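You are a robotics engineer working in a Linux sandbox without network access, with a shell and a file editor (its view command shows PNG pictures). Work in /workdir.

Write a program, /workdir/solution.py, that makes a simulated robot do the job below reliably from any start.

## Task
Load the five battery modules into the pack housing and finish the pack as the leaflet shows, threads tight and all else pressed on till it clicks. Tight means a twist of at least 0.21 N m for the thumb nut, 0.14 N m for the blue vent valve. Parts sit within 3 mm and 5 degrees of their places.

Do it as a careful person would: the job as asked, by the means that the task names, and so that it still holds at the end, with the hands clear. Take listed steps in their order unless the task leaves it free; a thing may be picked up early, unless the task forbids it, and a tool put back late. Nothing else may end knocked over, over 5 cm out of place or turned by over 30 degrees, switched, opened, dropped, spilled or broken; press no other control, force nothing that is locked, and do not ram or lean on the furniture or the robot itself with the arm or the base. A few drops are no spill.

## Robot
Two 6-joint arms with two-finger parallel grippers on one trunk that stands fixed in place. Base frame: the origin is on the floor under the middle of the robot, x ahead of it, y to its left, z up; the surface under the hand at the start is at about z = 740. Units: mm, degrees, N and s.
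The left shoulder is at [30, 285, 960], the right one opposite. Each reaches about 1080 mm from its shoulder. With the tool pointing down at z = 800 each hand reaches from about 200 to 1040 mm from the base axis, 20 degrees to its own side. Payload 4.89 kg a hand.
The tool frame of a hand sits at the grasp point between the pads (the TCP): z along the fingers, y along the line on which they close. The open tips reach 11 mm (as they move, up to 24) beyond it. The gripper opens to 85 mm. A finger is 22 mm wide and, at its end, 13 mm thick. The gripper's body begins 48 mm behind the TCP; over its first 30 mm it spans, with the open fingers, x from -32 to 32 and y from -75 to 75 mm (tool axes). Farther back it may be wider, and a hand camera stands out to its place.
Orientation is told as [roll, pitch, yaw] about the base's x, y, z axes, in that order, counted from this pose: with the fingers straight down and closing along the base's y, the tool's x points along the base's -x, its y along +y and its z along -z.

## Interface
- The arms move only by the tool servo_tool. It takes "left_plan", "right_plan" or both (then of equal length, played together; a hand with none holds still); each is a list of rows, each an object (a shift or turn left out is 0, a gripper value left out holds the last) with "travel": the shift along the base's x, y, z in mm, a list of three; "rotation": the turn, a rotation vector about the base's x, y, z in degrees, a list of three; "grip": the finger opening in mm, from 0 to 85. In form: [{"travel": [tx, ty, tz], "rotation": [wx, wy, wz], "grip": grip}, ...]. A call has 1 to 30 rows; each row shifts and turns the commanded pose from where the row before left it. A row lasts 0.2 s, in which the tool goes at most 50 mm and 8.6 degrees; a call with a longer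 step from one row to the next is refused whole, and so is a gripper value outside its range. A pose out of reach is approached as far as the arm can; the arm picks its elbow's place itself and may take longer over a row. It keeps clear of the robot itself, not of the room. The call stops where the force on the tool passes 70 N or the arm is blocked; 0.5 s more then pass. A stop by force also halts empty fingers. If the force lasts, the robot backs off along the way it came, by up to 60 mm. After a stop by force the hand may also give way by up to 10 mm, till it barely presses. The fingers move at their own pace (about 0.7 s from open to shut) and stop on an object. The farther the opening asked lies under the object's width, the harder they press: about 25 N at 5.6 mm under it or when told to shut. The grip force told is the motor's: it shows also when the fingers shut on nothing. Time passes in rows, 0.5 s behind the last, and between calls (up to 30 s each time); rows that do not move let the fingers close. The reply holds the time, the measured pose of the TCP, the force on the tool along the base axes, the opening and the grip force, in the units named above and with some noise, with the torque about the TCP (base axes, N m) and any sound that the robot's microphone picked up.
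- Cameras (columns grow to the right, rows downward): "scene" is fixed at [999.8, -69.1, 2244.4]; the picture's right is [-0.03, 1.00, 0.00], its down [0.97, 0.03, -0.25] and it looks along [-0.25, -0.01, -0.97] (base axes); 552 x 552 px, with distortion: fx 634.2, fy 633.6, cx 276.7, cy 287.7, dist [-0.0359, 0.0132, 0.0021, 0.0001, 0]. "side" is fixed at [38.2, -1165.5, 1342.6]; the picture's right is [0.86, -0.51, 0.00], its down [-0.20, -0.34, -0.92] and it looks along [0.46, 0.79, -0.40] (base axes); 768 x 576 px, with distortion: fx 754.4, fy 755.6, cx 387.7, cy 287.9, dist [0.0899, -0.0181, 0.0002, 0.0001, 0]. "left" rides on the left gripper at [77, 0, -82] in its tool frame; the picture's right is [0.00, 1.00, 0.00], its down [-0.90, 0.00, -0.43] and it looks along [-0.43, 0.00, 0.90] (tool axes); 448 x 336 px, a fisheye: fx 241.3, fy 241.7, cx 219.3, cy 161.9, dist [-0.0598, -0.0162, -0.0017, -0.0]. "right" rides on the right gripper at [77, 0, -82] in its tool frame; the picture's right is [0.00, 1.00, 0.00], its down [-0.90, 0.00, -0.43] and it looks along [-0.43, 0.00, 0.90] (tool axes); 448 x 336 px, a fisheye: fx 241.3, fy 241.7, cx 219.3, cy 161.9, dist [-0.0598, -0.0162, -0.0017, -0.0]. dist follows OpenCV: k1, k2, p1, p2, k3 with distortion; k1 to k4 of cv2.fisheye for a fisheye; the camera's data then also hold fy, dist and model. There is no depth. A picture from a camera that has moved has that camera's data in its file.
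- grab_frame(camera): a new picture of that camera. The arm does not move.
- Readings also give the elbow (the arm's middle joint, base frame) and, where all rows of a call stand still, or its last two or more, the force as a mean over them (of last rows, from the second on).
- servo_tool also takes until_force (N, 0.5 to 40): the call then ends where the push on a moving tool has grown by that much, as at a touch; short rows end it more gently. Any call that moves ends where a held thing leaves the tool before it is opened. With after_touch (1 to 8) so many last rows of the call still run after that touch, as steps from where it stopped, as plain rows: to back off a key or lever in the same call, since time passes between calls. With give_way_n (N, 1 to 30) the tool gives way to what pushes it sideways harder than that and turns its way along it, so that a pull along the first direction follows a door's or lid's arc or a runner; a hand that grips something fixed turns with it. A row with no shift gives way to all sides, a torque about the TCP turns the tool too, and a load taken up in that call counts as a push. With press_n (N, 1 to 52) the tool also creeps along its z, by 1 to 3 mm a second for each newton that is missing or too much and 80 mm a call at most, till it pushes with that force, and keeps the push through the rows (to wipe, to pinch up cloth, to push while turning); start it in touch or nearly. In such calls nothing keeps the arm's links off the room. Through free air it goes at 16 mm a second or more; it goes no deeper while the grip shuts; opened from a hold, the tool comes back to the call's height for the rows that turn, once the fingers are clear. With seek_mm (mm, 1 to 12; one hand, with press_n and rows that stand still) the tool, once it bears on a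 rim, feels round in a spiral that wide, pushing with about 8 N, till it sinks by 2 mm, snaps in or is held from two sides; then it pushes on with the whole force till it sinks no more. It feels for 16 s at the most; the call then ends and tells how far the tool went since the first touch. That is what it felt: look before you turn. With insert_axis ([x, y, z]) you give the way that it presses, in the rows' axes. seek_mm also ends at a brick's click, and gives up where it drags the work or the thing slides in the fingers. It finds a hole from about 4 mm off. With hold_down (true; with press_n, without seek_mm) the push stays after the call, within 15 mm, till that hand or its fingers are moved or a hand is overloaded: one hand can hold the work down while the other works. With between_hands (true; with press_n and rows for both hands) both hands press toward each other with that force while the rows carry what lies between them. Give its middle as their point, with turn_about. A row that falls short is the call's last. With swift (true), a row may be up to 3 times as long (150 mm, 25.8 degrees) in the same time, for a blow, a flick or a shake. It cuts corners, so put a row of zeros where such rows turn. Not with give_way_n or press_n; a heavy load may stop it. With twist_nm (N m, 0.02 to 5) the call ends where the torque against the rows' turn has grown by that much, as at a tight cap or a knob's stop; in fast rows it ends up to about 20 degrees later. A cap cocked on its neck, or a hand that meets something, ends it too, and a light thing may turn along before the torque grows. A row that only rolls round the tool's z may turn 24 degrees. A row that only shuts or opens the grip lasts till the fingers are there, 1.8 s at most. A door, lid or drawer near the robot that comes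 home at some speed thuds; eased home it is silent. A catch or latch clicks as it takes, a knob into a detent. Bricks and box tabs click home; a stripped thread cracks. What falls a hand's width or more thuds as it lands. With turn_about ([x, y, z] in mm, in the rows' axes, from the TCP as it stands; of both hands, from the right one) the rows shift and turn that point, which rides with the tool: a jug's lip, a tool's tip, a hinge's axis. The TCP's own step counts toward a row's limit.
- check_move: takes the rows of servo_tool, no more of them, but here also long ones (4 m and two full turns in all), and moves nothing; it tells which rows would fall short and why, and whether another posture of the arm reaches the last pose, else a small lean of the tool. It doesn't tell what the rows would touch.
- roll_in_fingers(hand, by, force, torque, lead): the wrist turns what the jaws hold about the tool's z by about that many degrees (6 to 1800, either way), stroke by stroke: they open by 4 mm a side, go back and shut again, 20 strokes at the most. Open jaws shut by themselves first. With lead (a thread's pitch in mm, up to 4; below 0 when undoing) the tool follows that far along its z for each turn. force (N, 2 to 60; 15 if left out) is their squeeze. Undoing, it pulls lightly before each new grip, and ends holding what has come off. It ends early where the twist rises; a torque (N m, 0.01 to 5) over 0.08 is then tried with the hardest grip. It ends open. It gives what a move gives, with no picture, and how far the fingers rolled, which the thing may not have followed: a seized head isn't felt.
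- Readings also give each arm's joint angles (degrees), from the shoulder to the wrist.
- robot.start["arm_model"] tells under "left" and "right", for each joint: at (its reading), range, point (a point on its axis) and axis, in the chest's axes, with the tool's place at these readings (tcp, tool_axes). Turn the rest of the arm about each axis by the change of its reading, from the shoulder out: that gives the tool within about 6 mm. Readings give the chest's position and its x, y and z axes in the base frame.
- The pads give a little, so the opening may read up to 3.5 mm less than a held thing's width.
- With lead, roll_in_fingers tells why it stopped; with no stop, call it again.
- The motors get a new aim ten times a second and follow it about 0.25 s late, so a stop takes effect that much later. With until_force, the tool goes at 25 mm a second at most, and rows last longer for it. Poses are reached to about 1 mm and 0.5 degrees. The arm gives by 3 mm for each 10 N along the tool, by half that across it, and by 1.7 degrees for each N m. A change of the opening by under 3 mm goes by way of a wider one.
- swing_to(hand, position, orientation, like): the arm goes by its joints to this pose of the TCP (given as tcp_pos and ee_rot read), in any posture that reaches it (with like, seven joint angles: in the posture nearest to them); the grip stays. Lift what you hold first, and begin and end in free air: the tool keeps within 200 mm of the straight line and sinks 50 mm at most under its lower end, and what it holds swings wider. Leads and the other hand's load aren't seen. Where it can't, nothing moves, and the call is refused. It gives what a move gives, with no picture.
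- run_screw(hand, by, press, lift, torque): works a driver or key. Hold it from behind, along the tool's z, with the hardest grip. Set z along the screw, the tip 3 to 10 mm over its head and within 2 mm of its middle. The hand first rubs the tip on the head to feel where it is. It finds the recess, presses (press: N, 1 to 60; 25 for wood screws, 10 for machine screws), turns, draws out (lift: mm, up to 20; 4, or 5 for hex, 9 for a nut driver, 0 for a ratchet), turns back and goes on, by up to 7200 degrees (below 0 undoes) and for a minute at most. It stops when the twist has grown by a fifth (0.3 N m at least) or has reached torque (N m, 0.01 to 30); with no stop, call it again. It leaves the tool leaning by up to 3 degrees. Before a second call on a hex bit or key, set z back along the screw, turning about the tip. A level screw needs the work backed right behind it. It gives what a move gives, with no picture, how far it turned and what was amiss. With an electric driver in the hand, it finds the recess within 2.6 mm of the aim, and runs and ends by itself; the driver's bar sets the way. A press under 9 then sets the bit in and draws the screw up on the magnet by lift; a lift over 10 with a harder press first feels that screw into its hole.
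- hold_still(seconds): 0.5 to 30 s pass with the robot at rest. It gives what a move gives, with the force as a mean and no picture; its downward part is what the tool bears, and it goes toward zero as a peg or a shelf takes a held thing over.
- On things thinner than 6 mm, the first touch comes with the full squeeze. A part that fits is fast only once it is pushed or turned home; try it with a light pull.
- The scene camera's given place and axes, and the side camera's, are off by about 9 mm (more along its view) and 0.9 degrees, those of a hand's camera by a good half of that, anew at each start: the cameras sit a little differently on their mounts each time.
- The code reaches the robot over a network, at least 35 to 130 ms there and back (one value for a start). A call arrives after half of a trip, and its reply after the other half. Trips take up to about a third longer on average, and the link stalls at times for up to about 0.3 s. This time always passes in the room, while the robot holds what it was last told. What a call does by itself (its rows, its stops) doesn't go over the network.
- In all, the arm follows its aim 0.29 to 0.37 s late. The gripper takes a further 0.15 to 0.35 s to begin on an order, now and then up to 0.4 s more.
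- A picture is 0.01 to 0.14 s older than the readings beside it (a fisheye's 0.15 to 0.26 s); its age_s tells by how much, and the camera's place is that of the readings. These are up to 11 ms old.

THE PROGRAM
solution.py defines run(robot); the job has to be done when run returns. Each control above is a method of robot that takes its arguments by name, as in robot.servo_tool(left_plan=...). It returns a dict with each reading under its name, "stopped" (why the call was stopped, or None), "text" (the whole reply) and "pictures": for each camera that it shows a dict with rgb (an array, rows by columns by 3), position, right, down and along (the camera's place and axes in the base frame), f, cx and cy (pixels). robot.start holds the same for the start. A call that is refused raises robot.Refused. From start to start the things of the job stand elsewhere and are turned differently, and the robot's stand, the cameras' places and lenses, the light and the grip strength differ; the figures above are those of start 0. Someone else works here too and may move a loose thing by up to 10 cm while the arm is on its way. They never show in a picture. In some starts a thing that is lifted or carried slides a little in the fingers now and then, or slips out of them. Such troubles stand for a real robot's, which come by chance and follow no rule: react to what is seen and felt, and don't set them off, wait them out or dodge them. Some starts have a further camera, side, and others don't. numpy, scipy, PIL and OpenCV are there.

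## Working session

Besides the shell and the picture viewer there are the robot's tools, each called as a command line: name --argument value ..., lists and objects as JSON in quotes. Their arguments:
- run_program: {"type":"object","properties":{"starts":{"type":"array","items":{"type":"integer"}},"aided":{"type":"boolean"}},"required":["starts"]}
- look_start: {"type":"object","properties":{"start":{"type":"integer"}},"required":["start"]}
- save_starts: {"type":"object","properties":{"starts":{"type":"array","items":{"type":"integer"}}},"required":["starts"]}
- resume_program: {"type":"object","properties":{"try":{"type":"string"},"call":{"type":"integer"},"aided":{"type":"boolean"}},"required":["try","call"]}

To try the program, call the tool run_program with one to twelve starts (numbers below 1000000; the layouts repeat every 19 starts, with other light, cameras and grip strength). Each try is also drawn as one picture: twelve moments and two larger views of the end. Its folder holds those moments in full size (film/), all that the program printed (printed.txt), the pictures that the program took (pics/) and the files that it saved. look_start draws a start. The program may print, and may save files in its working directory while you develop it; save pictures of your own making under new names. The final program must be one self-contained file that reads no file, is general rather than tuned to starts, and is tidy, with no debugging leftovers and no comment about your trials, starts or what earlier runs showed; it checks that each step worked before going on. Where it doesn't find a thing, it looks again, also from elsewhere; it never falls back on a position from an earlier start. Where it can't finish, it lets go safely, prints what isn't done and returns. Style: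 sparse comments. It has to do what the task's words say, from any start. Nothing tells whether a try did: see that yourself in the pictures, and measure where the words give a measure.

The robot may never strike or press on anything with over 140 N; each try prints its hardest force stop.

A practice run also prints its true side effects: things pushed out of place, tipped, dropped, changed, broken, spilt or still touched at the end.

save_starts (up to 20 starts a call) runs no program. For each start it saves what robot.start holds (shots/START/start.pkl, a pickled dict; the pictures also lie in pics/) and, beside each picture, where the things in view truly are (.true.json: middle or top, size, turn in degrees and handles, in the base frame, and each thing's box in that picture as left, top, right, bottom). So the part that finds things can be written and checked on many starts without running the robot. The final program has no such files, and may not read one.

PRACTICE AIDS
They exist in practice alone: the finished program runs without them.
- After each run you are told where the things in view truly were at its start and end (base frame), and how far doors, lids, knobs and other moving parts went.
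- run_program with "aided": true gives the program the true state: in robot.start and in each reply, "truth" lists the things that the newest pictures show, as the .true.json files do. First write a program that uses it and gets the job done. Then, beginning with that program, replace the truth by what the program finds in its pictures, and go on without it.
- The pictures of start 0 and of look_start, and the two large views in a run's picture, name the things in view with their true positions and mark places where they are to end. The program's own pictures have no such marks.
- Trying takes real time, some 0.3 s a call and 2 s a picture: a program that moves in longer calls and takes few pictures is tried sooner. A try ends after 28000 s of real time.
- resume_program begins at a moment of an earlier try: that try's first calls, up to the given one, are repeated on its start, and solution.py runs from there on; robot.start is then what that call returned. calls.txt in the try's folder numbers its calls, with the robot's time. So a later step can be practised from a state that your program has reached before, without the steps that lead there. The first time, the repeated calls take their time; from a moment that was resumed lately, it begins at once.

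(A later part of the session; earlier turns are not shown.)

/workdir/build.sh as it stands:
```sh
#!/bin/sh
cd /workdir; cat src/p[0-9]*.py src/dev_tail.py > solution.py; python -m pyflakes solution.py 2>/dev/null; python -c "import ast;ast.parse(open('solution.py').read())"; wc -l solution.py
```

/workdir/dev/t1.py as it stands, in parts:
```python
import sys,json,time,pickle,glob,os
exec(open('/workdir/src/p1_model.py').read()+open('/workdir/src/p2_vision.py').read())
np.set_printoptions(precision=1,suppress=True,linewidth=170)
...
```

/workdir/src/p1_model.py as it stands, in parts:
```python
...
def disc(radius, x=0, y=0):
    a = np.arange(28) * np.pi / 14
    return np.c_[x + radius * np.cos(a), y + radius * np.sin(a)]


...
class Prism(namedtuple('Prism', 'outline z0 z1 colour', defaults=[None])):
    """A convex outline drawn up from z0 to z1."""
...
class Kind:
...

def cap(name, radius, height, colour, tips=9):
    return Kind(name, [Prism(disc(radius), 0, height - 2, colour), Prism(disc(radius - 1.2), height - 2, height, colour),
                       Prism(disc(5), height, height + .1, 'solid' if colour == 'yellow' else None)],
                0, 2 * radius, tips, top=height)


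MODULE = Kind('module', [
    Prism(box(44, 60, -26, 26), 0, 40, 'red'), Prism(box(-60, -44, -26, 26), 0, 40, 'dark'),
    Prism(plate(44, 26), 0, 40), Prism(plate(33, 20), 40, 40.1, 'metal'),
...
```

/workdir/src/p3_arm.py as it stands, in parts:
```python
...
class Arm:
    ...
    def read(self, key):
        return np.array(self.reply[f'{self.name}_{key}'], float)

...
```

```bash
cd /workdir; python - <<'E'
s=open('src/p1_model.py').read()
a=s.index('def cap(');b=s.index('MODULE = Kind')
s=s[:a]+'''def cap(name, radius, height, colour, tips=9):
    prisms = [Prism(disc(radius), 0, height - 2, colour), Prism(disc(radius - 1.2), height - 2, height, colour)]
    if colour == 'yellow':
        prisms.append(Prism(disc(5), height, height + .1, 'solid'))
    return Kind(name, prisms, 0, 2 * radius, tips, top=height)


'''+s[b:]
open('src/p1_model.py','w').write(s)
E
./build.sh; cd dev; time python t9.py 3 6 7 12 1 2
```

```text
1291 solution.py
3 {'clamp bar': 2, 'thumb nut': -1, 'coolant cap': 1} mintrust 0.31 15 s ['!!there is no way to grip the thumb nut']
6 {} mintrust 0.4 17 s ['modul:1']
7 {} mintrust 0.43 13 s ['vent :99 RELAY[ -5.   0.  29.   0. -15.   0.][ 981. -359.]->[ 865. -240.]True']
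12 {} mintrust 0.58 17 s ['thumb:13 RELAY[ -4.   1.  30.   0. -15. -15.][881. -26.]->[813.  17.]True', 'link:9 RELAY[  5.   5.  34.  16. -15. 180.][1022. -191.]->[867. -36.]True']
1 {} mintrust 0.73 14 s []
2 {} mintrust 0.57 13 s []
real	2m16.575s
user	2m16.739s
sys	0m0.921s
```

run_program --starts '[1,2]' --aided true

```text
start 1: the program ran to its end; ended at 1286 s after 760 calls; force stops 0; side effects: none; picture: runs/015_start1/film.png
truly, at the start (base frame, mm): small battery module middle [526.0, 408.0, 766.0], turned -8.0 degrees; small battery module middle [724.0, 404.0, 766.0], turned 8.0 degrees; small battery module middle [629.0, 379.0, 766.0], turned -3.0 degrees; small battery module middle [482.0, -289.0, 766.0], turned -20.0 degrees; small battery module middle [597.0, -278.0, 766.0], turned 8.0 degrees; black clamp bar middle [714.0, 80.0, 757.0], turned -88.0 degrees; thumb nut middle [776.0, 199.0, 749.0], turned 65.0 degrees; thumb nut middle [773.0, 144.0, 749.0], turned -174.0 degrees; orange busbar link middle [712.0, -202.0, 750.0], turned -175.0 degrees; orange busbar link middle [722.0, -290.0, 750.0], turned -114.0 degrees; orange busbar link middle [898.0, -252.0, 750.0], turned -3.0 degrees; orange busbar link middle [866.0, -170.0, 750.0], turned -10.0 degrees; red pole cover middle [777.0, 87.0, 751.0], turned -148.0 degrees; black pole cover middle [787.0, -36.0, 751.0], turned -112.0 degrees; yellow coolant cap middle [892.0, 346.0, 751.0], turned -78.0 degrees; yellow coolant cap middle [825.0, 400.0, 751.0], turned 177.0 degrees
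truly, at the end (base frame, mm): small battery module middle [536.0, 71.0, 788.0], turned -90.0 degrees; small battery module middle [535.0, 215.0, 788.0], turned -90.0 degrees; small battery module middle [535.0, 142.0, 788.0], turned 90.0 degrees; small battery module middle [535.0, -2.0, 788.0], turned 90.0 degrees; small battery module middle [535.0, -73.0, 788.0], turned -90.0 degrees; black clamp bar middle [536.0, 69.0, 815.0], turned -90.0 degrees; thumb nut middle [530.0, 340.0, 749.0], turned -150.0 degrees; thumb nut middle [535.0, -128.0, 820.0], turned -178.0 degrees; orange busbar link middle [712.0, -202.0, 750.0], turned -175.0 degrees; orange busbar link middle [722.0, -290.0, 750.0], turned -114.0 degrees; orange busbar link middle [898.0, -252.0, 750.0], turned -3.0 degrees; orange busbar link middle [866.0, -170.0, 750.0], turned -10.0 degrees; red pole cover middle [777.0, 87.0, 751.0], turned -148.0 degrees; black pole cover middle [787.0, -36.0, 751.0], turned -112.0 degrees; yellow coolant cap middle [892.0, 346.0, 751.0], turned -78.0 degrees; yellow coolant cap middle [825.0, 400.0, 751.0], turned 177.0 degrees
Trying again: the thumb nut doesn't go into its seat.
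Trying again: the thumb nut doesn't go into its seat.
Trying again: the thumb nut doesn't go into its seat.
Trying again: the thumb nut doesn't go into its seat.
Trying again: the thumb nut doesn't go into its seat.
Trying again: the thumb nut sticks on its way in.
Trying again: the thumb nut doesn't go into its seat.
Trying again: the thumb nut doesn't go into its seat.
Giving up: the thumb nut failed too often.
Not done: thumb nut, link, link, link, link, red pole cover, black pole cover, coolant cap, coolant cap, vent valve, controller, service plug
real 1075 cpu 77

start 2: the program ran to its end; ended at 1127 s after 677 calls; force stops 1, the hardest at 84 N; side effects: none; picture: runs/015_start2/film.png
truly, at the start (base frame, mm): small battery module middle [479.0, 313.0, 766.0], turned -17.0 degrees; small battery module middle [614.0, 317.0, 766.0], turned -150.0 degrees; small battery module middle [723.0, 376.0, 766.0], turned -9.0 degrees; small battery module middle [503.0, -344.0, 766.0], turned -176.0 degrees; small battery module middle [598.0, -364.0, 766.0], turned 4.0 degrees; black clamp bar middle [710.0, -30.0, 757.0], turned -90.0 degrees; thumb nut middle [825.0, 37.0, 749.0], turned -119.0 degrees; thumb nut middle [900.0, 185.0, 749.0], turned 77.0 degrees; orange busbar link middle [722.0, -307.0, 750.0], turned -161.0 degrees; orange busbar link middle [444.0, -425.0, 750.0], turned -87.0 degrees; orange busbar link middle [723.0, -448.0, 750.0], turned 106.0 degrees; orange busbar link middle [783.0, -194.0, 750.0], turned 114.0 degrees; red pole cover middle [828.0, -101.0, 751.0], turned -35.0 degrees; black pole cover middle [766.0, 38.0, 751.0], turned 27.0 degrees; yellow coolant cap middle [848.0, 142.0, 751.0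], turned -20.0 degrees; yellow coolant cap middle [836.0, 231.0, 751.0], turned 103.0 degrees
truly, at the end (base frame, mm): small battery module middle [536.0, -173.0, 788.0], turned -90.0 degrees; small battery module middle [535.0, 42.0, 789.0], turned 90.0 degrees; small battery module middle [535.0, 114.0, 788.0], turned -90.0 degrees; small battery module middle [535.0, -102.0, 788.0], turned 90.0 degrees; small battery module middle [535.0, -30.0, 788.0], turned -90.0 degrees; black clamp bar middle [535.0, -30.0, 815.0], turned -90.0 degrees; thumb nut middle [535.0, -228.0, 820.0], turned -72.0 degrees; thumb nut middle [536.0, 168.0, 838.0], turned -137.0 degrees; orange busbar link middle [722.0, -307.0, 750.0], turned -161.0 degrees; orange busbar link middle [444.0, -425.0, 750.0], turned -87.0 degrees; orange busbar link middle [723.0, -448.0, 750.0], turned 106.0 degrees; orange busbar link middle [783.0, -194.0, 750.0], turned 114.0 degrees; red pole cover middle [828.0, -101.0, 751.0], turned -35.0 degrees; black pole cover middle [766.0, 38.0, 751.0], turned 27.0 degrees; yellow coolant cap middle [848.0, 142.0, 751.0], turned -20.0 degrees; yellow coolant cap middle [836.0, 231.0, 751.0], turned 103.0 degrees
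Trying again: stopped in row 2 (right hand): the held thing left the tool; the commanded pose is now the measured one.
Trying again: stopped in row 11 (left hand): the force on the tool passed its limit at 84 N (the readings are from after the stop); the commanded pose is now the measured one.
Trying again: no thumb nut was found.
Trying again: no thumb nut was found.
Trying again: no thumb nut was found.
Trying again: no thumb nut was found.
Trying again: no thumb nut was found.
Trying again: no thumb nut was found.
Trying again: no thumb nut was found.
Giving up: the thumb nut failed too often.
Not done: thumb nut, link, link, link, link, red pole cover, black pole cover, coolant cap, coolant cap, vent valve, controller, service plug
real 934 cpu 140
```

```bash
cd /workdir; grep -v '^   #' runs/015_start1/log.txt | cut -c1-170 | head -70; echo; grep -v '^   #' runs/015_start2/log.txt | cut -c1-170| sed -n 20,70p
```

```text
GRIP module [-19.2, 0.0, -45.95, 0.0, -0.3, 180.0] seen [0.6, 0.38, -0.24, 0.04, 0.41, -0.04] 1.0 1.25
GRIP module [-18.65, 0.0, -45.58, 0.0, 0.1, 180.0] seen [0.61, 0.34, -0.36, 0.02, 0.7, -0.12] 0.86 1.17
GRIP module [-20.11, 0.0, -44.78, 0.0, 0.1, -180.0] seen [0.97, 0.13, -0.35, 0.01, 0.76, 0.07] 1.0 1.05
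LOAD module [0.27, 0.19, -0.22, 0.02, 0.45, 0.04] 0.89 1.0 0.61
PROBE module 0 [-0.54, -0.42, -4.5, 0.1, -0.0, -0.1] [0.0, 0.4, 0.7, -0.01, 0.02, -0.03]
LOWER module 0.1
PRESS module -0.25 1.5
GRIP module [0.32, 0.0, -46.25, 0.0, 0.0, -180.0] seen [0.22, 0.1, -1.75, 0.0, 0.21, 0.05] 0.89 1.64
LOAD module [-0.33, 0.03, -0.37, 0.02, -0.61, 0.04] 0.73 0.89 0.54
PROBE module 0 [0.51, -0.15, -3.1, 0.0, -0.1, -0.0] [-0.1, -1.4, -0.1, 0.03, -0.02, -0.03]
LOWER module 0.4
PRESS module -0.05 0.7
GRIP module [-1.5, 0.0, -46.54, 0.0, -0.3, -180.0] seen [0.65, 0.07, -1.72, 0.0, 0.38, 0.08] 0.87 1.09
LOAD module [0.7, 0.14, 0.74, 0.02, 1.0, 0.02] 0.61 0.87 0.85
PROBE module 0 [-0.35, 0.65, -2.1, -0.2, -0.2, 0.2] [0.1, -3.1, 1.6, 0.0, 0.04, 0.02]
PROBE module 0 [0.25, 0.65, -3.4, -0.2, -0.2, -0.0] [-0.3, -1.3, 0.4, -0.05, 0.02, -0.07]
LOWER module 0.8
PRESS module -0.05 1.1
GRIP module [0.98, 0.0, -44.55, 0.0, 0.3, 0.0] seen [0.11, 0.25, -1.95, -0.06, 0.71, -0.0] 1.0 1.2
LOAD module [0.23, 0.05, 0.02, 0.04, -0.08, -0.05] 0.82 1.0 0.36
PROBE module 0 [-0.3, -0.06, -3.8, 0.0, -0.1, 0.1] [2.1, 0.7, -1.2, 0.04, -0.12, 0.08]
PROBE module 0 [0.2, -0.06, -3.9, 0.0, 0.2, 0.1] [0.2, 0.8, 0.3, 0.08, -0.03, 0.07]
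LOWER module 0.3
PRESS module -0.05 -0.4
GRIP module [19.41, 0.0, -44.95, 0.0, 0.0, 180.0] seen [0.89, 0.19, -0.79, 0.06, 0.92, -359.94] 1.0 1.32
GRIP module [21.32, 0.0, -44.85, 0.0, 0.0, -180.0] seen [1.35, 0.21, -0.78, 0.03, 0.92, 360.0] 1.0 0.99
LOAD module [0.45, -0.25, -1.35, 0.08, -0.2, -359.86] 0.89 1.0 0.78
PROBE module 0 [-0.72, 0.31, -2.7, -0.1, 0.1, -0.3] [-0.2, 1.1, 0.5, 0.04, 0.01, 0.03]
LOWER module 0.2
PRESS module 0.05 1.4
GRIP clamp bar [0.4, 0.0, -27.55, 0.0, 0.2, 180.0] seen [0.01, 0.13, -1.0, 0.0, -0.17, -0.28] 0.53 1.14
LOAD clamp bar [0.02, 0.03, -0.69, -0.0, 0.06, -0.02] 0.58 0.53 0.48
PROBE clamp bar 0 [-0.09, 0.24, -3.6, -0.1, 0.2, -0.0] [0.0, -0.6, 0.0, -0.02, 0.01, -0.06]
LOWER clamp bar 0.1
PRESS clamp bar -0.25 1.2
GRIP thumb nut [-0.39, 0.0, -31.35, -0.2, 0.0, 90.1] seen [-0.37, 0.12, 0.36, 1.22, -0.0, -0.0] 0.89 0.4
LOAD thumb nut [-0.26, 0.08, 0.15, 0.46, -0.0, -0.0] 0.91 0.89 0.19
PROBE thumb nut 0 [0.44, -0.05, -3.4, -0.4, -0.0, 0.1] [0.9, 0.2, -0.2, -0.04, 0.02, -0.01]
LOWER thumb nut 0.0
TIGHT thumb nut [0.26, 0.26, 0.31, 0.29, 0.32] -3.4
PRESS thumb nut -1.55 -0.4
GRIP thumb nut [-0.12, 0.0, -31.05, 0.0, 0.0, -105.3] seen [-0.0, 0.15, 0.27, -1.33, -0.37, 0.0] 0.88 0.76
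LOAD thumb nut [-0.21, 0.08, 0.04, -0.72, -0.2, 0.01] 0.94 0.88 0.23
PROBE thumb nut 0 [-0.59, -0.47, -0.3, 0.0, -0.1, 0.1] [-0.6, -1.5, 9.1, 0.06, 0.04, 0.01]
PROBE thumb nut 0 [-1.19, 0.13, -0.3, 0.0, -0.1, 0.1] [-1.2, 0.4, 8.8, 0.01, 0.06, -0.02]
PROBE thumb nut -0.9 [-0.39, -1.27, -0.4, 0.0, -0.1, 0.1] [-0.9, -0.4, 8.1, 0.02, 0.04, -0.03]
PROBE thumb nut 0.9 [-0.69, 0.13, -0.6, -0.2, -0.1, 0.1] [0.5, -0.1, 7.5, 0.05, -0.03, -0.01]
PROBE thumb nut -1.8 [-0.19, -2.17, -0.6, 0.0, -0.1, 0.1] [-1.4, 0.1, 8.9, 0.03, 0.06, -0.03]
PROBE thumb nut 1.8 [-1.09, 2.13, 0.3, 0.1, 0.0, 0.1] [-1.1, -0.6, 10.4, -0.06, 0.09, 0.01]
PROBE thumb nut -3 [0.11, -3.07, -0.3, 0.0, -0.1, 0.1] [-0.5, -0.8, 7.0, 0.0, 0.06, 0.03]
PROBE thumb nut 3 [-0.89, 2.53, 0.3, 0.0, -0.2, 0.1] [-1.3, 2.1, 9.9, 0.01, 0.11, -0.01]
TROUBLE the thumb nut doesn't go into its seat
GRIP thumb nut [-0.5, 0.0, -31.25, 0.0, 0.0, 104.8] seen [-0.74, 0.09, 0.39, 0.75, -0.2, -0.0] 0.91 0.44
LOAD thumb nut [-0.22, 0.13, -0.06, 1.19, -0.32, -0.01] 0.91 0.91 0.38
PROBE thumb nut 0 [0.3, 0.13, 0.1, 0.2, 0.1, 0.1] [-1.7, 0.6, 6.2, 0.08, -0.02, -0.06]
PROBE thumb nut 0 [0.4, 0.23, -0.1, 0.1, 0.1, 0.1] [-1.8, 0.1, 7.9, 0.12, -0.03, 0.0]
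PROBE thumb nut -0.9 [0.5, 1.23, -0.6, 0.3, 0.2, 0.1] [-0.8, -1.0, 7.8, 0.06, 0.03, -0.02]
PROBE thumb nut 0.9 [-0.5, 0.03, -0.5, 0.2, 0.1, 0.1] [-0.6, 0.2, 7.9, 0.1, -0.04, -0.01]
PROBE thumb nut -1.8 [0.6, 2.33, -0.1, 0.2, 0.0, 0.1] [-2.3, -1.9, 7.3, 0.02, 0.0, -0.01]
PROBE thumb nut 1.8 [-0.4, -0.87, -0.5, 0.1, 0.1, 0.1] [-2.8, -0.2, 9.7, 0.09, 0.06, -0.01]
PROBE thumb nut -3 [1.5, 3.33, -0.2, 0.1, 0.1, 0.1] [-2.4, -0.1, 7.9, 0.08, 0.02, -0.02]
PROBE thumb nut 3 [-0.4, -2.77, -0.5, 0.1, 0.1, 0.1] [-3.0, 0.3, 9.2, 0.08, 0.06, 0.0]
TROUBLE the thumb nut doesn't go into its seat
GRIP thumb nut [0.15, 0.0, -30.05, 0.0, 0.0, 104.9] seen [-0.34, 0.12, 0.43, 1.22, -0.32, -0.0] 0.94 0.49
LOAD thumb nut [-0.06, 0.05, -0.12, 1.03, -0.28, -0.01] 0.91 0.94 0.26
PROBE thumb nut 0 [0.74, 0.0, -0.3, 0.0, 0.1, 0.1] [-1.8, 1.8, 6.0, 0.05, 0.05, 0.01]
PROBE thumb nut 0 [-0.06, -0.1, -0.2, 0.0, 0.1, 0.1] [-1.4, 0.8, 6.5, 0.06, 0.1, 0.03]
PROBE thumb nut -0.9 [0.94, 0.4, -0.2, 0.0, 0.1, 0.1] [-1.1, 1.1, 6.4, 0.04, 0.06, 0.02]
PROBE thumb nut 0.9 [-0.06, -1.2, -0.1, 0.1, -0.1, 0.1] [-0.2, -1.1, 5.9, 0.0, 0.08, -0.04]
PROBE thumb nut -1.8 [0.94, 1.0, -0.1, 0.0, 0.1, 0.1] [-0.9, 0.9, 6.6, 0.07, 0.1, 0.01]

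PRESS module -0.18 0.8
GRIP module [-1.2, 0.0, -45.83, 0.0, 0.2, -180.0] seen [0.32, 0.05, -1.54, -0.01, 0.13, 0.02] 0.85 1.12
LOAD module [-0.34, -0.11, -0.44, 0.08, -0.38, 0.02] 0.61 0.85 0.55
PROBE module 0 [-0.77, -0.02, -3.9, -0.1, 0.2, -0.19] [0.1, -1.4, -0.2, -0.03, -0.01, 0.01]
LOWER module 0.3
PRESS module -0.28 0.7
GRIP module [-20.5, 0.0, -45.03, 0.0, 0.0, 0.0] seen [0.88, 0.25, -0.1, -0.01, -0.79, 0.01] 0.86 1.08
LOAD module [-0.44, 0.1, 0.11, -0.01, -0.05, -0.11] 0.61 0.86 1.0
PROBE module 0 [-0.15, -0.42, -4.1, 0.2, 0.1, -0.19] [0.7, 1.3, 0.0, 0.07, 0.03, 0.02]
LOWER module 0.1
PRESS module -0.28 1.0
GRIP clamp bar [-0.26, 0.0, -28.22, 0.0, 0.1, -180.0] seen [0.0, 0.09, -0.97, 0.0, -0.02, 359.98] 0.56 0.72
LOAD clamp bar [-0.0, 0.08, -0.3, 0.0, -0.04, -0.0] 0.57 0.56 0.27
PROBE clamp bar 0 [0.58, -0.61, -3.2, -0.3, -0.0, 0.01] [-1.5, -0.3, -0.4, 0.04, 0.03, -0.06]
LOWER clamp bar 0.1
PRESS clamp bar -0.38 0.4
GRIP thumb nut [-0.43, 0.0, -30.53, -0.2, 0.0, 90.1] seen [-0.24, 0.14, 0.44, 1.55, -0.0, 0.0] 0.83 0.72
LOAD thumb nut [-0.4, 0.02, 0.25, 0.87, -0.0, -0.0] 0.91 0.83 0.21
PROBE thumb nut 0 [0.22, -0.48, -3.1, -0.2, -0.1, 0.01] [-0.1, 1.3, 1.1, 0.0, -0.02, 0.02]
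LOWER thumb nut -0.2
TIGHT thumb nut [-0.01, 0.05, -0.03, 0.1, 0.13, 0.12, 0.13, 0.07, 0.04, 0.2, 0.3, 0.29, 0.16, 0.21] -3.7
PRESS thumb nut -1.28 1.9
GRIP thumb nut [0.29, 0.0, -31.62, 0.1, -0.03, -75.2] seen [-0.06, 0.08, 0.2, -0.82, 0.22, -0.0] 0.86 0.43
LOAD thumb nut [-0.53, 0.06, 0.35, -0.77, 0.2, -0.0] 0.83 0.86 0.25
PROBE thumb nut 0 [1.2, -0.09, -1.3, 0.3, 0.1, 0.01] [-1.8, -2.4, 6.6, 0.02, -0.04, -0.01]
PROBE thumb nut 0 [0.9, -0.19, -1.5, 0.3, -0.0, 0.01] [-1.2, -1.0, 5.5, 0.01, -0.03, -0.03]
PROBE thumb nut -0.9 [0.1, 0.11, -2.2, 0.2, -0.0, 0.01] [-0.8, -0.2, 4.2, 0.09, -0.06, -0.02]
LOWER thumb nut 4.8
LOWER thumb nut 4.8
LOWER thumb nut 4.8
TROUBLE stopped in row 11 (left hand): the force on the tool passed its limit at 84 N (the readings are from after the stop); the commanded pose is now the measured one
TROUBLE no thumb nut was found
TROUBLE no thumb nut was found
TROUBLE no thumb nut was found
TROUBLE no thumb nut was found
TROUBLE no thumb nut was found
TROUBLE no thumb nut was found
TROUBLE no thumb nut was found
```

View /workdir/runs/015_start1/film.png

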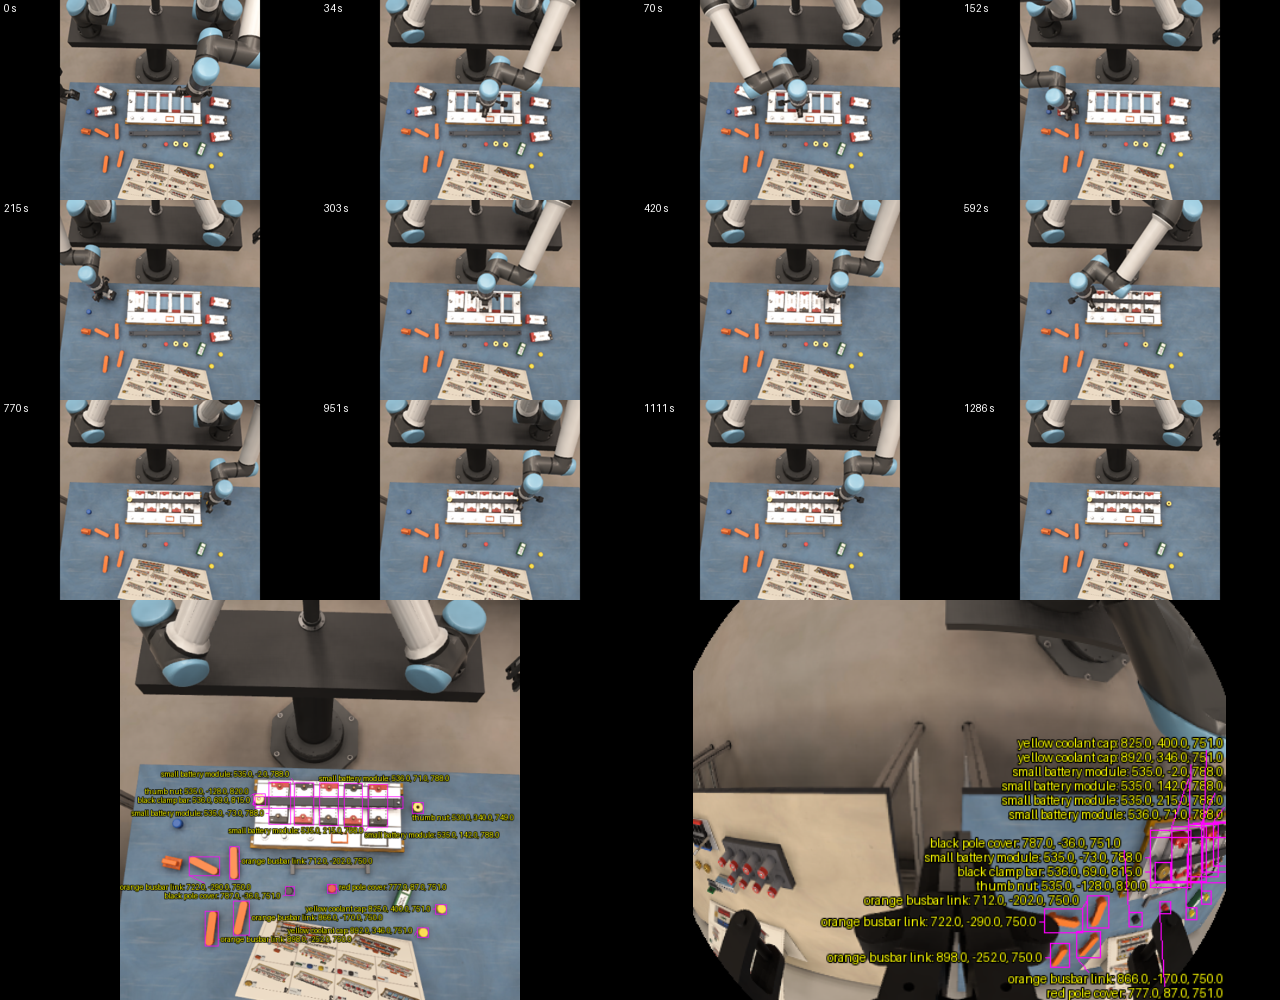

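```bash
cd /workdir; sed -n 58,175p runs/015_start1/log.txt | cut -c1-175
```

```text
GRIP module [-19.2, 0.0, -45.95, 0.0, -0.3, 180.0] seen [0.6, 0.38, -0.24, 0.04, 0.41, -0.04] 1.0 1.25
   #58 115.7 r 5 593.2 -259.2 886.8 R -0.1 -0.3 98.0 F 0.8 -0.7 -5.4 M 0.11 0.0 -0.01 g 51.9 42.2 
   #59 116.7 r 1 588.3 -242.7 886.4 R 0.0 -0.3 97.9 F -1.2 0.6 -4.4 M 0.11 -0.02 -0.01 g 51.9 41.9 
   #60 118.5 r 5 588.1 -242.6 816.8 R -0.1 -0.3 98.0 F -0.9 0.3 -4.2 M 0.12 0.01 -0.02 g 51.9 41.4 
   #61 122.2 r 16 587.5 -241.5 786.2 R 0.0 -0.3 98.0 F -0.1 -0.3 -4.7 M 0.08 0.02 -0.04 g 51.9 41.9 stopped in row 15 (right hand): the force on the tool changed by as much as
   #62 123.2 r 1 588.8 -241.7 786.0 R 0.0 -0.3 98.0 F 0.8 -0.2 -5.4 M 0.14 0.01 0.02 g 51.9 42.3 
   #63 124.6 r 1 588.8 -241.7 786.0 R -0.1 -0.3 98.0 F 0.0 0.2 0.1 M 0.01 0.02 0.04 g 65.4 0.0 
   #64 126.5 r 2 587.4 -240.2 861.8 R -0.1 -0.3 97.9 F 1.1 -0.2 0.2 M -0.04 -0.01 0.01 g 65.4 0.1 
   #65 128.2 r 1 587.5 -239.9 862.7 R -0.1 -0.3 97.9 F 0.4 -0.1 0.5 M -0.03 0.0 -0.01 g 85.2 0.1 
   #66 129.4 r 2 587.5 -239.9 862.7 R -0.1 -0.3 97.9 F 0.5 -0.2 -0.5 M 0.01 0.01 0.0 g 85.2 0.0 
   #67 view 17 right
   #68 133.4 r 1 589.6 -240.0 863.7 R 0.0 0.2 98.0 F -0.5 -0.1 0.5 M -0.01 -0.01 -0.01 g 85.2 0.1 
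   #69 134.8 r 1 589.4 -239.9 863.6 R 0.0 0.2 98.0 F 0.5 -0.7 -0.6 M -0.03 0.0 0.01 g 61.1 0.1 
   #70 139.0 r 17 589.2 -241.6 785.7 R 0.0 0.2 97.9 F -0.5 -0.3 -0.3 M 0.01 -0.02 0.0 g 61.1 0.1 
   #71 140.6 r 1 589.1 -241.6 785.7 R 0.0 0.2 97.9 F 0.6 1.3 0.1 M -0.04 0.03 0.02 g 52.1 42.3 
   #72 141.8 r 2 589.2 -241.6 785.7 R 0.0 0.1 97.9 F -1.1 -0.7 1.7 M 0.36 -0.05 0.04 g 52.1 41.8 
   #73 143.0 r 2 589.1 -241.6 785.7 R 0.0 0.0 97.9 F 0.4 0.4 0.1 M 0.33 0.04 -0.01 g 52.1 41.5 
   #74 view 18 right
GRIP module [-18.65, 0.0, -45.58, 0.0, 0.1, 180.0] seen [0.61, 0.34, -0.36, 0.02, 0.7, -0.12] 0.86 1.17
   #75 145.1 r 4 589.1 -241.8 885.2 R 0.1 0.0 97.9 F 0.1 0.6 -4.5 M 0.09 0.02 -0.02 g 52.1 41.5 
   #76 146.1 r 1 588.2 -242.8 885.5 R 0.0 0.0 98.0 F -0.8 -0.7 -4.7 M 0.11 0.02 0.03 g 52.1 42.0 
   #77 147.9 r 5 587.6 -242.5 816.9 R 0.0 0.0 98.0 F 0.2 -0.4 -5.3 M 0.06 0.01 0.01 g 52.1 42.0 
   #78 151.7 r 16 588.1 -242.6 785.9 R 0.0 0.0 97.9 F 0.5 0.6 -3.2 M 0.0 -0.05 0.02 g 52.1 42.2 stopped in row 16 (right hand): the force on the tool changed by as much as was
   #79 152.7 r 1 588.0 -242.6 785.9 R 0.0 0.1 97.9 F -1.1 -0.6 -2.5 M -0.14 0.01 -0.08 g 52.1 41.6 
   #80 154.1 r 1 588.0 -242.5 785.9 R 0.0 0.1 97.9 F -0.1 0.2 -0.1 M 0.0 -0.01 0.03 g 65.5 0.1 
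   #81 156.0 r 2 590.4 -242.6 864.6 R -0.1 0.1 97.9 F -0.8 1.0 0.2 M 0.03 -0.02 0.03 g 65.5 0.0 
   #82 157.7 r 1 589.5 -241.5 864.7 R 0.0 0.1 97.9 F -0.2 0.3 0.2 M 0.01 -0.02 -0.02 g 85.0 0.0 
   #83 158.9 r 2 589.5 -241.5 864.7 R 0.0 0.1 97.9 F -0.2 0.1 -0.3 M 0.03 -0.03 -0.04 g 85.0 0.1 
   #84 view 19 right
   #85 162.5 r 1 588.5 -241.5 863.6 R 0.0 0.1 97.9 F 0.3 -0.2 0.4 M -0.02 0.02 0.0 g 85.0 0.0 
   #86 163.9 r 1 588.5 -241.5 863.6 R 0.0 0.1 97.4 F 0.4 -0.4 0.3 M -0.01 0.02 -0.05 g 61.3 0.0 
   #87 168.2 r 17 587.2 -241.5 784.7 R 0.0 0.1 97.4 F -0.4 0.0 -0.3 M 0.02 0.0 -0.06 g 61.3 0.1 
   #88 169.6 r 1 587.4 -241.5 784.9 R -0.1 0.1 97.4 F -0.6 1.1 0.5 M -0.3 -0.04 -0.04 g 52.1 42.2 
   #89 170.8 r 2 587.3 -241.5 784.9 R 0.0 0.1 97.4 F -0.2 -0.7 1.5 M 0.29 0.02 0.05 g 52.1 41.7 
   #90 172.0 r 2 587.3 -241.6 784.9 R -0.1 0.1 97.4 F 0.4 -0.8 1.2 M 0.25 0.03 0.0 g 52.1 42.1 
   #91 view 20 right
GRIP module [-20.11, 0.0, -44.78, 0.0, 0.1, -180.0] seen [0.97, 0.13, -0.35, 0.01, 0.76, 0.07] 1.0 1.05
   #92 173.9 r 4 587.5 -241.8 883.7 R 0.0 -0.1 97.4 F -0.3 -1.2 -4.2 M 0.07 0.01 0.02 g 52.1 41.4 
   #93 177.3 r 13 555.2 -73.3 883.9 R 0.1 0.0 0.3 F 0.8 0.7 -5.6 M 0.02 -0.11 -0.01 g 52.1 41.8 
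   #94 178.5 r 2 555.4 -73.2 883.8 R 0.1 0.1 -0.2 F 0.5 0.4 -4.6 M 0.0 -0.11 0.03 g 52.1 41.7 
   #95 view 21 right
LOAD module [0.27, 0.19, -0.22, 0.02, 0.45, 0.04] 0.89 1.0 0.61
   #96 180.6 r 5 555.8 -73.5 837.5 R 0.1 0.1 -0.2 F -0.3 -0.2 -5.0 M 0.04 -0.09 0.0 g 52.1 41.9 
   #97 181.8 r 2 554.9 -73.5 834.8 R 0.1 0.1 -0.2 F -0.2 -0.2 -4.9 M -0.01 -0.1 -0.05 g 52.1 42.4 
   #98 183.0 r 2 555.0 -74.6 831.5 R 0.1 0.1 -0.2 F 0.6 -0.3 -5.3 M 0.05 -0.13 0.01 g 52.1 41.8 
   #99 184.2 r 2 555.1 -74.4 828.7 R 0.1 0.1 -0.2 F 0.0 0.7 -4.7 M -0.02 -0.1 -0.01 g 52.1 41.9 
   #100 186.0 r 5 553.9 -74.5 825.2 R 0.1 0.1 -0.2 F -0.1 -0.5 -4.6 M 0.02 -0.13 0.02 g 52.1 41.6 
   #101 188.6 r 9 554.4 -74.4 818.4 R 0.1 0.1 -0.2 F -0.1 -0.1 -3.9 M 0.01 -0.11 -0.01 g 52.1 41.7 
PROBE module 0 [-0.54, -0.42, -4.5, 0.1, -0.0, -0.1] [0.0, 0.4, 0.7, -0.01, 0.02, -0.03]
   #102 190.9 r 8 554.7 -74.7 807.0 R 0.0 0.2 -0.2 F -0.5 -0.7 -2.8 M -0.1 -0.15 -0.05 g 52.1 41.6 stopped in row 8 (right hand): the force on the tool changed by as much as w
LOWER module 0.1
   #103 191.9 r 1 554.8 -74.7 807.0 R 0.0 0.2 -0.2 F 0.5 -0.1 -4.1 M 0.0 -0.08 -0.01 g 52.1 41.4 
   #104 193.8 r 1 554.9 -74.6 807.0 R 0.0 0.2 -0.2 F 0.2 -0.5 0.5 M 0.0 0.01 0.01 g 58.5 0.0 
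   #105 195.2 r 3 555.0 -75.0 847.2 R 0.0 0.2 -0.2 F 0.1 -0.2 -0.2 M 0.01 0.01 -0.02 g 58.5 0.1 
   #106 197.1 r 1 555.1 -75.0 847.2 R 0.0 0.2 -0.2 F 0.2 -0.5 0.3 M 0.01 0.0 -0.03 g 0.0 34.1 
   #107 198.5 r 3 535.0 -74.7 838.2 R 0.0 0.1 -0.2 F 0.4 -0.4 0.1 M 0.0 -0.01 0.03 g 0.0 33.8 
   #108 200.6 r 9 534.9 -74.4 825.7 R 0.0 0.2 -0.2 F 0.4 0.6 1.5 M 0.01 -0.02 0.02 g 0.0 31.9 stopped in row 8 (right hand): the force on the tool changed by as much as was as
PRESS module -0.25 1.5
   #109 201.8 r 2 534.1 -75.1 847.6 R 0.0 0.2 -0.2 F 0.4 -0.1 0.0 M -0.02 0.01 0.0 g 0.0 34.0 
   #110 203.5 r 1 534.1 -75.0 864.0 R 0.0 0.2 -0.2 F 0.1 -0.1 0.0 M -0.01 -0.01 0.01 g 0.0 33.6 
   #111 206.1 r 9 480.1 -289.3 863.7 R 0.0 0.2 70.0 F -0.3 -0.9 -0.2 M 0.03 -0.04 0.01 g 85.1 0.0 
   #112 207.3 r 2 480.1 -289.2 863.8 R 0.0 0.3 70.0 F -0.2 -0.1 0.3 M -0.01 -0.01 -0.01 g 85.1 0.1 
   #113 view 22 right
   #114 209.7 r 1 481.8 -289.1 863.8 R 0.2 0.0 70.4 F -0.1 0.2 -0.1 M 0.01 0.0 0.01 g 85.1 0.1 
   #115 211.1 r 1 481.6 -289.1 863.9 R 0.1 0.0 70.3 F -0.1 0.2 0.1 M 0.0 0.02 0.02 g 61.0 0.1 
   #116 215.3 r 17 482.5 -289.7 786.5 R 0.1 0.0 70.3 F 0.1 -0.6 -0.4 M 0.02 -0.03 0.02 g 61.0 0.1 
   #117 216.9 r 1 482.3 -289.6 786.4 R 0.2 0.0 70.3 F -1.0 -0.1 0.2 M 0.02 0.03 -0.05 g 52.0 41.7 
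   #118 218.1 r 2 482.4 -289.6 786.4 R 0.2 0.0 70.3 F -1.0 0.8 -0.6 M 0.06 0.0 0.01 g 52.0 41.4 
   #119 219.3 r 2 482.4 -289.6 786.4 R 0.2 0.0 70.3 F -1.1 0.7 0.1 M -0.04 0.05 0.03 g 52.0 41.6 
   #120 view 23 right
GRIP module [0.32, 0.0, -46.25, 0.0, 0.0, -180.0] seen [0.22, 0.1, -1.75, 0.0, 0.21, 0.05] 0.89 1.64
   #121 221.5 r 5 481.6 -288.9 886.2 R 0.1 0.0 70.3 F -0.5 -0.1 -5.5 M 0.01 0.02 -0.01 g 52.0 41.8 
   #122 225.1 r 14 534.4 -2.2 886.0 R 0.0 -0.1 180.0 F 0.1 0.3 -4.9 M 0.0 0.01 -0.01 g 52.0 41.9 
   #123 226.3 r 2 534.6 -2.5 885.5 R 0.0 -0.1 179.9 F 0.2 0.5 -4.8 M 0.0 0.02 -0.02 g 52.0 41.9 
   #124 view 24 right
LOAD module [-0.33, 0.03, -0.37, 0.02, -0.61, 0.04] 0.73 0.89 0.54
   #125 228.3 r 5 536.1 -2.0 838.6 R 0.0 -0.1 179.9 F -0.5 -0.7 -4.5 M -0.02 0.03 -0.04 g 52.0 41.8 
   #126 229.6 r 2 535.2 -2.0 836.3 R 0.0 -0.1 179.9 F -0.6 -0.3 -4.6 M -0.04 -0.01 0.0 g 52.0 42.0 
   #127 230.8 r 2 535.2 -2.2 833.2 R 0.0 -0.1 179.9 F 0.1 0.2 -5.2 M -0.01 0.01 0.0 g 52.0 42.3 
   #128 232.0 r 2 536.2 -2.2 830.6 R 0.0 -0.1 179.9 F 1.0 -0.9 -5.6 M 0.0 -0.03 0.0 g 52.0 41.6 
   #129 233.8 r 5 535.2 -2.0 827.8 R 0.0 -0.1 179.9 F 0.5 0.7 -4.4 M 0.0 0.0 0.04 g 52.0 41.9 
   #130 236.4 r 9 535.7 -2.1 821.3 R 0.0 -0.1 179.9 F 0.4 -0.7 -4.5 M 0.03 -0.02 0.01 g 52.0 41.8 
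PROBE module 0 [0.51, -0.15, -3.1, 0.0, -0.1, -0.0] [-0.1, -1.4, -0.1, 0.03, -0.02, -0.03]
   #131 238.5 r 8 535.3 -2.0 808.8 R 0.0 -0.1 179.9 F 1.5 -0.5 -5.7 M 0.03 0.0 -0.02 g 52.0 41.2 stopped in row 8 (right hand): the force on the tool changed by as much as was
LOWER module 0.4
   #132 239.5 r 1 535.3 -2.1 808.5 R 0.0 0.0 179.9 F 0.4 0.3 -4.3 M -0.01 -0.05 -0.02 g 52.0 42.3 
   #133 241.6 r 1 535.3 -2.1 808.5 R 0.1 0.0 179.9 F -1.3 0.9 -0.6 M -0.01 0.0 0.0 g 58.5 0.0 
   #134 243.0 r 3 534.1 -1.3 847.2 R 0.0 0.0 179.9 F 0.2 0.0 -0.1 M 0.01 -0.01 0.0 g 58.5 0.1 
   #135 244.8 r 1 534.2 -1.3 847.1 R 0.1 0.0 179.9 F -0.3 -0.3 0.8 M -0.01 0.0 0.0 g 0.0 30.9 
   #136 246.0 r 2 534.3 -2.2 837.5 R 0.1 0.0 179.9 F 0.8 -0.5 0.6 M -0.03 -0.01 0.02 g 0.0 31.0 
   #137 248.3 r 9 535.2 -2.0 825.9 R 0.0 0.0 179.9 F 0.0 0.4 0.7 M 0.01 -0.02 0.02 g 0.0 30.5 stopped in row 8 (right hand): the force on the tool changed by as much as was as
PRESS module -0.05 0.7
   #138 249.5 r 2 534.4 -2.9 847.7 R 0.1 0.0 179.9 F 0.0 -0.2 0.2 M -0.01 -0.01 -0.04 g 0.0 30.9 
   #139 251.1 r 1 536.0 -2.9 863.0 R 0.0 0.0 179.9 F -0.4 -0.8 0.1 M -0.01 -0.03 0.03 g 0.0 30.7 
   #140 256.7 r 23 290.8 -539.7 1059.1 R -0.1 0.1 0.1 F -0.5 -0.8 -0.3 M -0.01 -0.01 -0.02 g 0.0 31.2 
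   #141 259.9 l 11 522.1 406.3 864.3 R 0.3 -0.1 80.8 F 0.3 0.2 0.1 M 0.0 -0.02 0.01 g 85.0 0.1 
   #142 261.1 l 2 521.9 406.5 864.5 R 0.1 -0.1 80.9 F 0.0 0.7 0.9 M 0.04 -0.03 0.0 g 85.0 0.0 
   #143 view 25 left
   #144 264.4 l 1 525.7 408.2 864.5 R 0.2 -0.1 81.9 F 0.8 0.3 0.2 M 0.0 0.03 -0.01 g 85.0 0.0 
   #145 266.0 l 1 525.7 408.1 864.5 R 0.1 -0.1 81.9 F -0.3 -0.6 -0.2 M -0.03 -0.03 0.0 g 61.3 0.0 
   #146 270.2 l 17 526.7 409.1 786.7 R 0.1 -0.1 81.9 F 0.3 0.0 0.4 M -0.02 0.0 0.02 g 61.3 0.0 
   #147 271.9 l 1 526.6 409.1 786.7 R 0.2 -0.2 81.9 F -1.1 -0.9 0.2 M 0.15 -0.07 0.02 g 51.6 41.7 
   #148 273.1 l 2 526.7 409.1 786.7 R 0.1 -0.3 81.9 F -0.2 0.5 0.9 M -0.23 0.06 0.02 g 51.6 42.3 
   #149 274.3 l 2 526.7 409.0 786.7 R 0.1 -0.4 81.9 F 0.5 0.7 0.7 M 0.34 -0.15 0.05 g 51.6 42.2 
   #150 view 26 left
GRIP module [-1.5, 0.0, -46.54, 0.0, -0.3, -180.0] seen [0.65, 0.07, -1.72, 0.0, 0.38, 0.08] 0.87 1.09
   #151 276.4 l 5 527.5 409.5 888.0 R 0.2 -0.1 81.9 F -0.2 0.2 -5.0 M 0.03 0.03 -0.01 g 51.6 42.0 
   #152 279.4 l 11 537.4 71.7 887.8 R 0.2 -0.6 -0.4 F -0.2 0.1 -4.6 M 0.01 0.0 -0.04 g 51.6 41.5 
   #153 280.6 l 2 537.5 72.0 888.0 R 0.2 -0.6 -0.3 F -0.3 -0.2 -4.9 M 0.01 -0.05 0.01 g 51.6 41.7 
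   #154 view 27 left
LOAD module [0.7, 0.14, 0.74, 0.02, 1.0, 0.02] 0.61 0.87 0.85
   #155 282.7 l 5 537.3 71.6 840.5 R 0.2 -0.6 -0.3 F -0.2 0.4 -4.9 M 0.01 0.0 -0.01 g 51.6 41.9 
   #156 283.9 l 2 537.0 70.9 836.2 R 0.1 -0.1 -0.3 F 1.4 0.1 -5.0 M 0.0 -0.02 -0.03 g 51.6 41.7 
   #157 285.1 l 2 536.2 70.2 833.1 R -0.2 -0.1 0.0 F -0.3 -0.1 -5.1 M -0.01 0.01 0.01 g 51.6 41.6 
   #158 286.3 l 2 535.9 70.1 831.9 R -0.1 -0.1 0.0 F 0.5 -0.3 -5.6 M 0.01 0.03 0.0 g 51.6 41.5 
   #159 288.1 l 5 536.1 70.2 828.3 R -0.1 -0.6 0.0 F 0.2 0.1 -4.7 M -0.01 -0.02 0.01 g 51.6 41.6 
   #160 290.7 l 9 535.9 70.7 822.6 R -0.2 -0.5 0.1 F 0.3 -3.0 -3.1 M -0.01 0.02 0.03 g 51.6 41.7 
PROBE module 0 [-0.35, 0.65, -2.1, -0.2, -0.2, 0.2] [0.1, -3.1, 1.6, 0.0, 0.04, 0.02]
```

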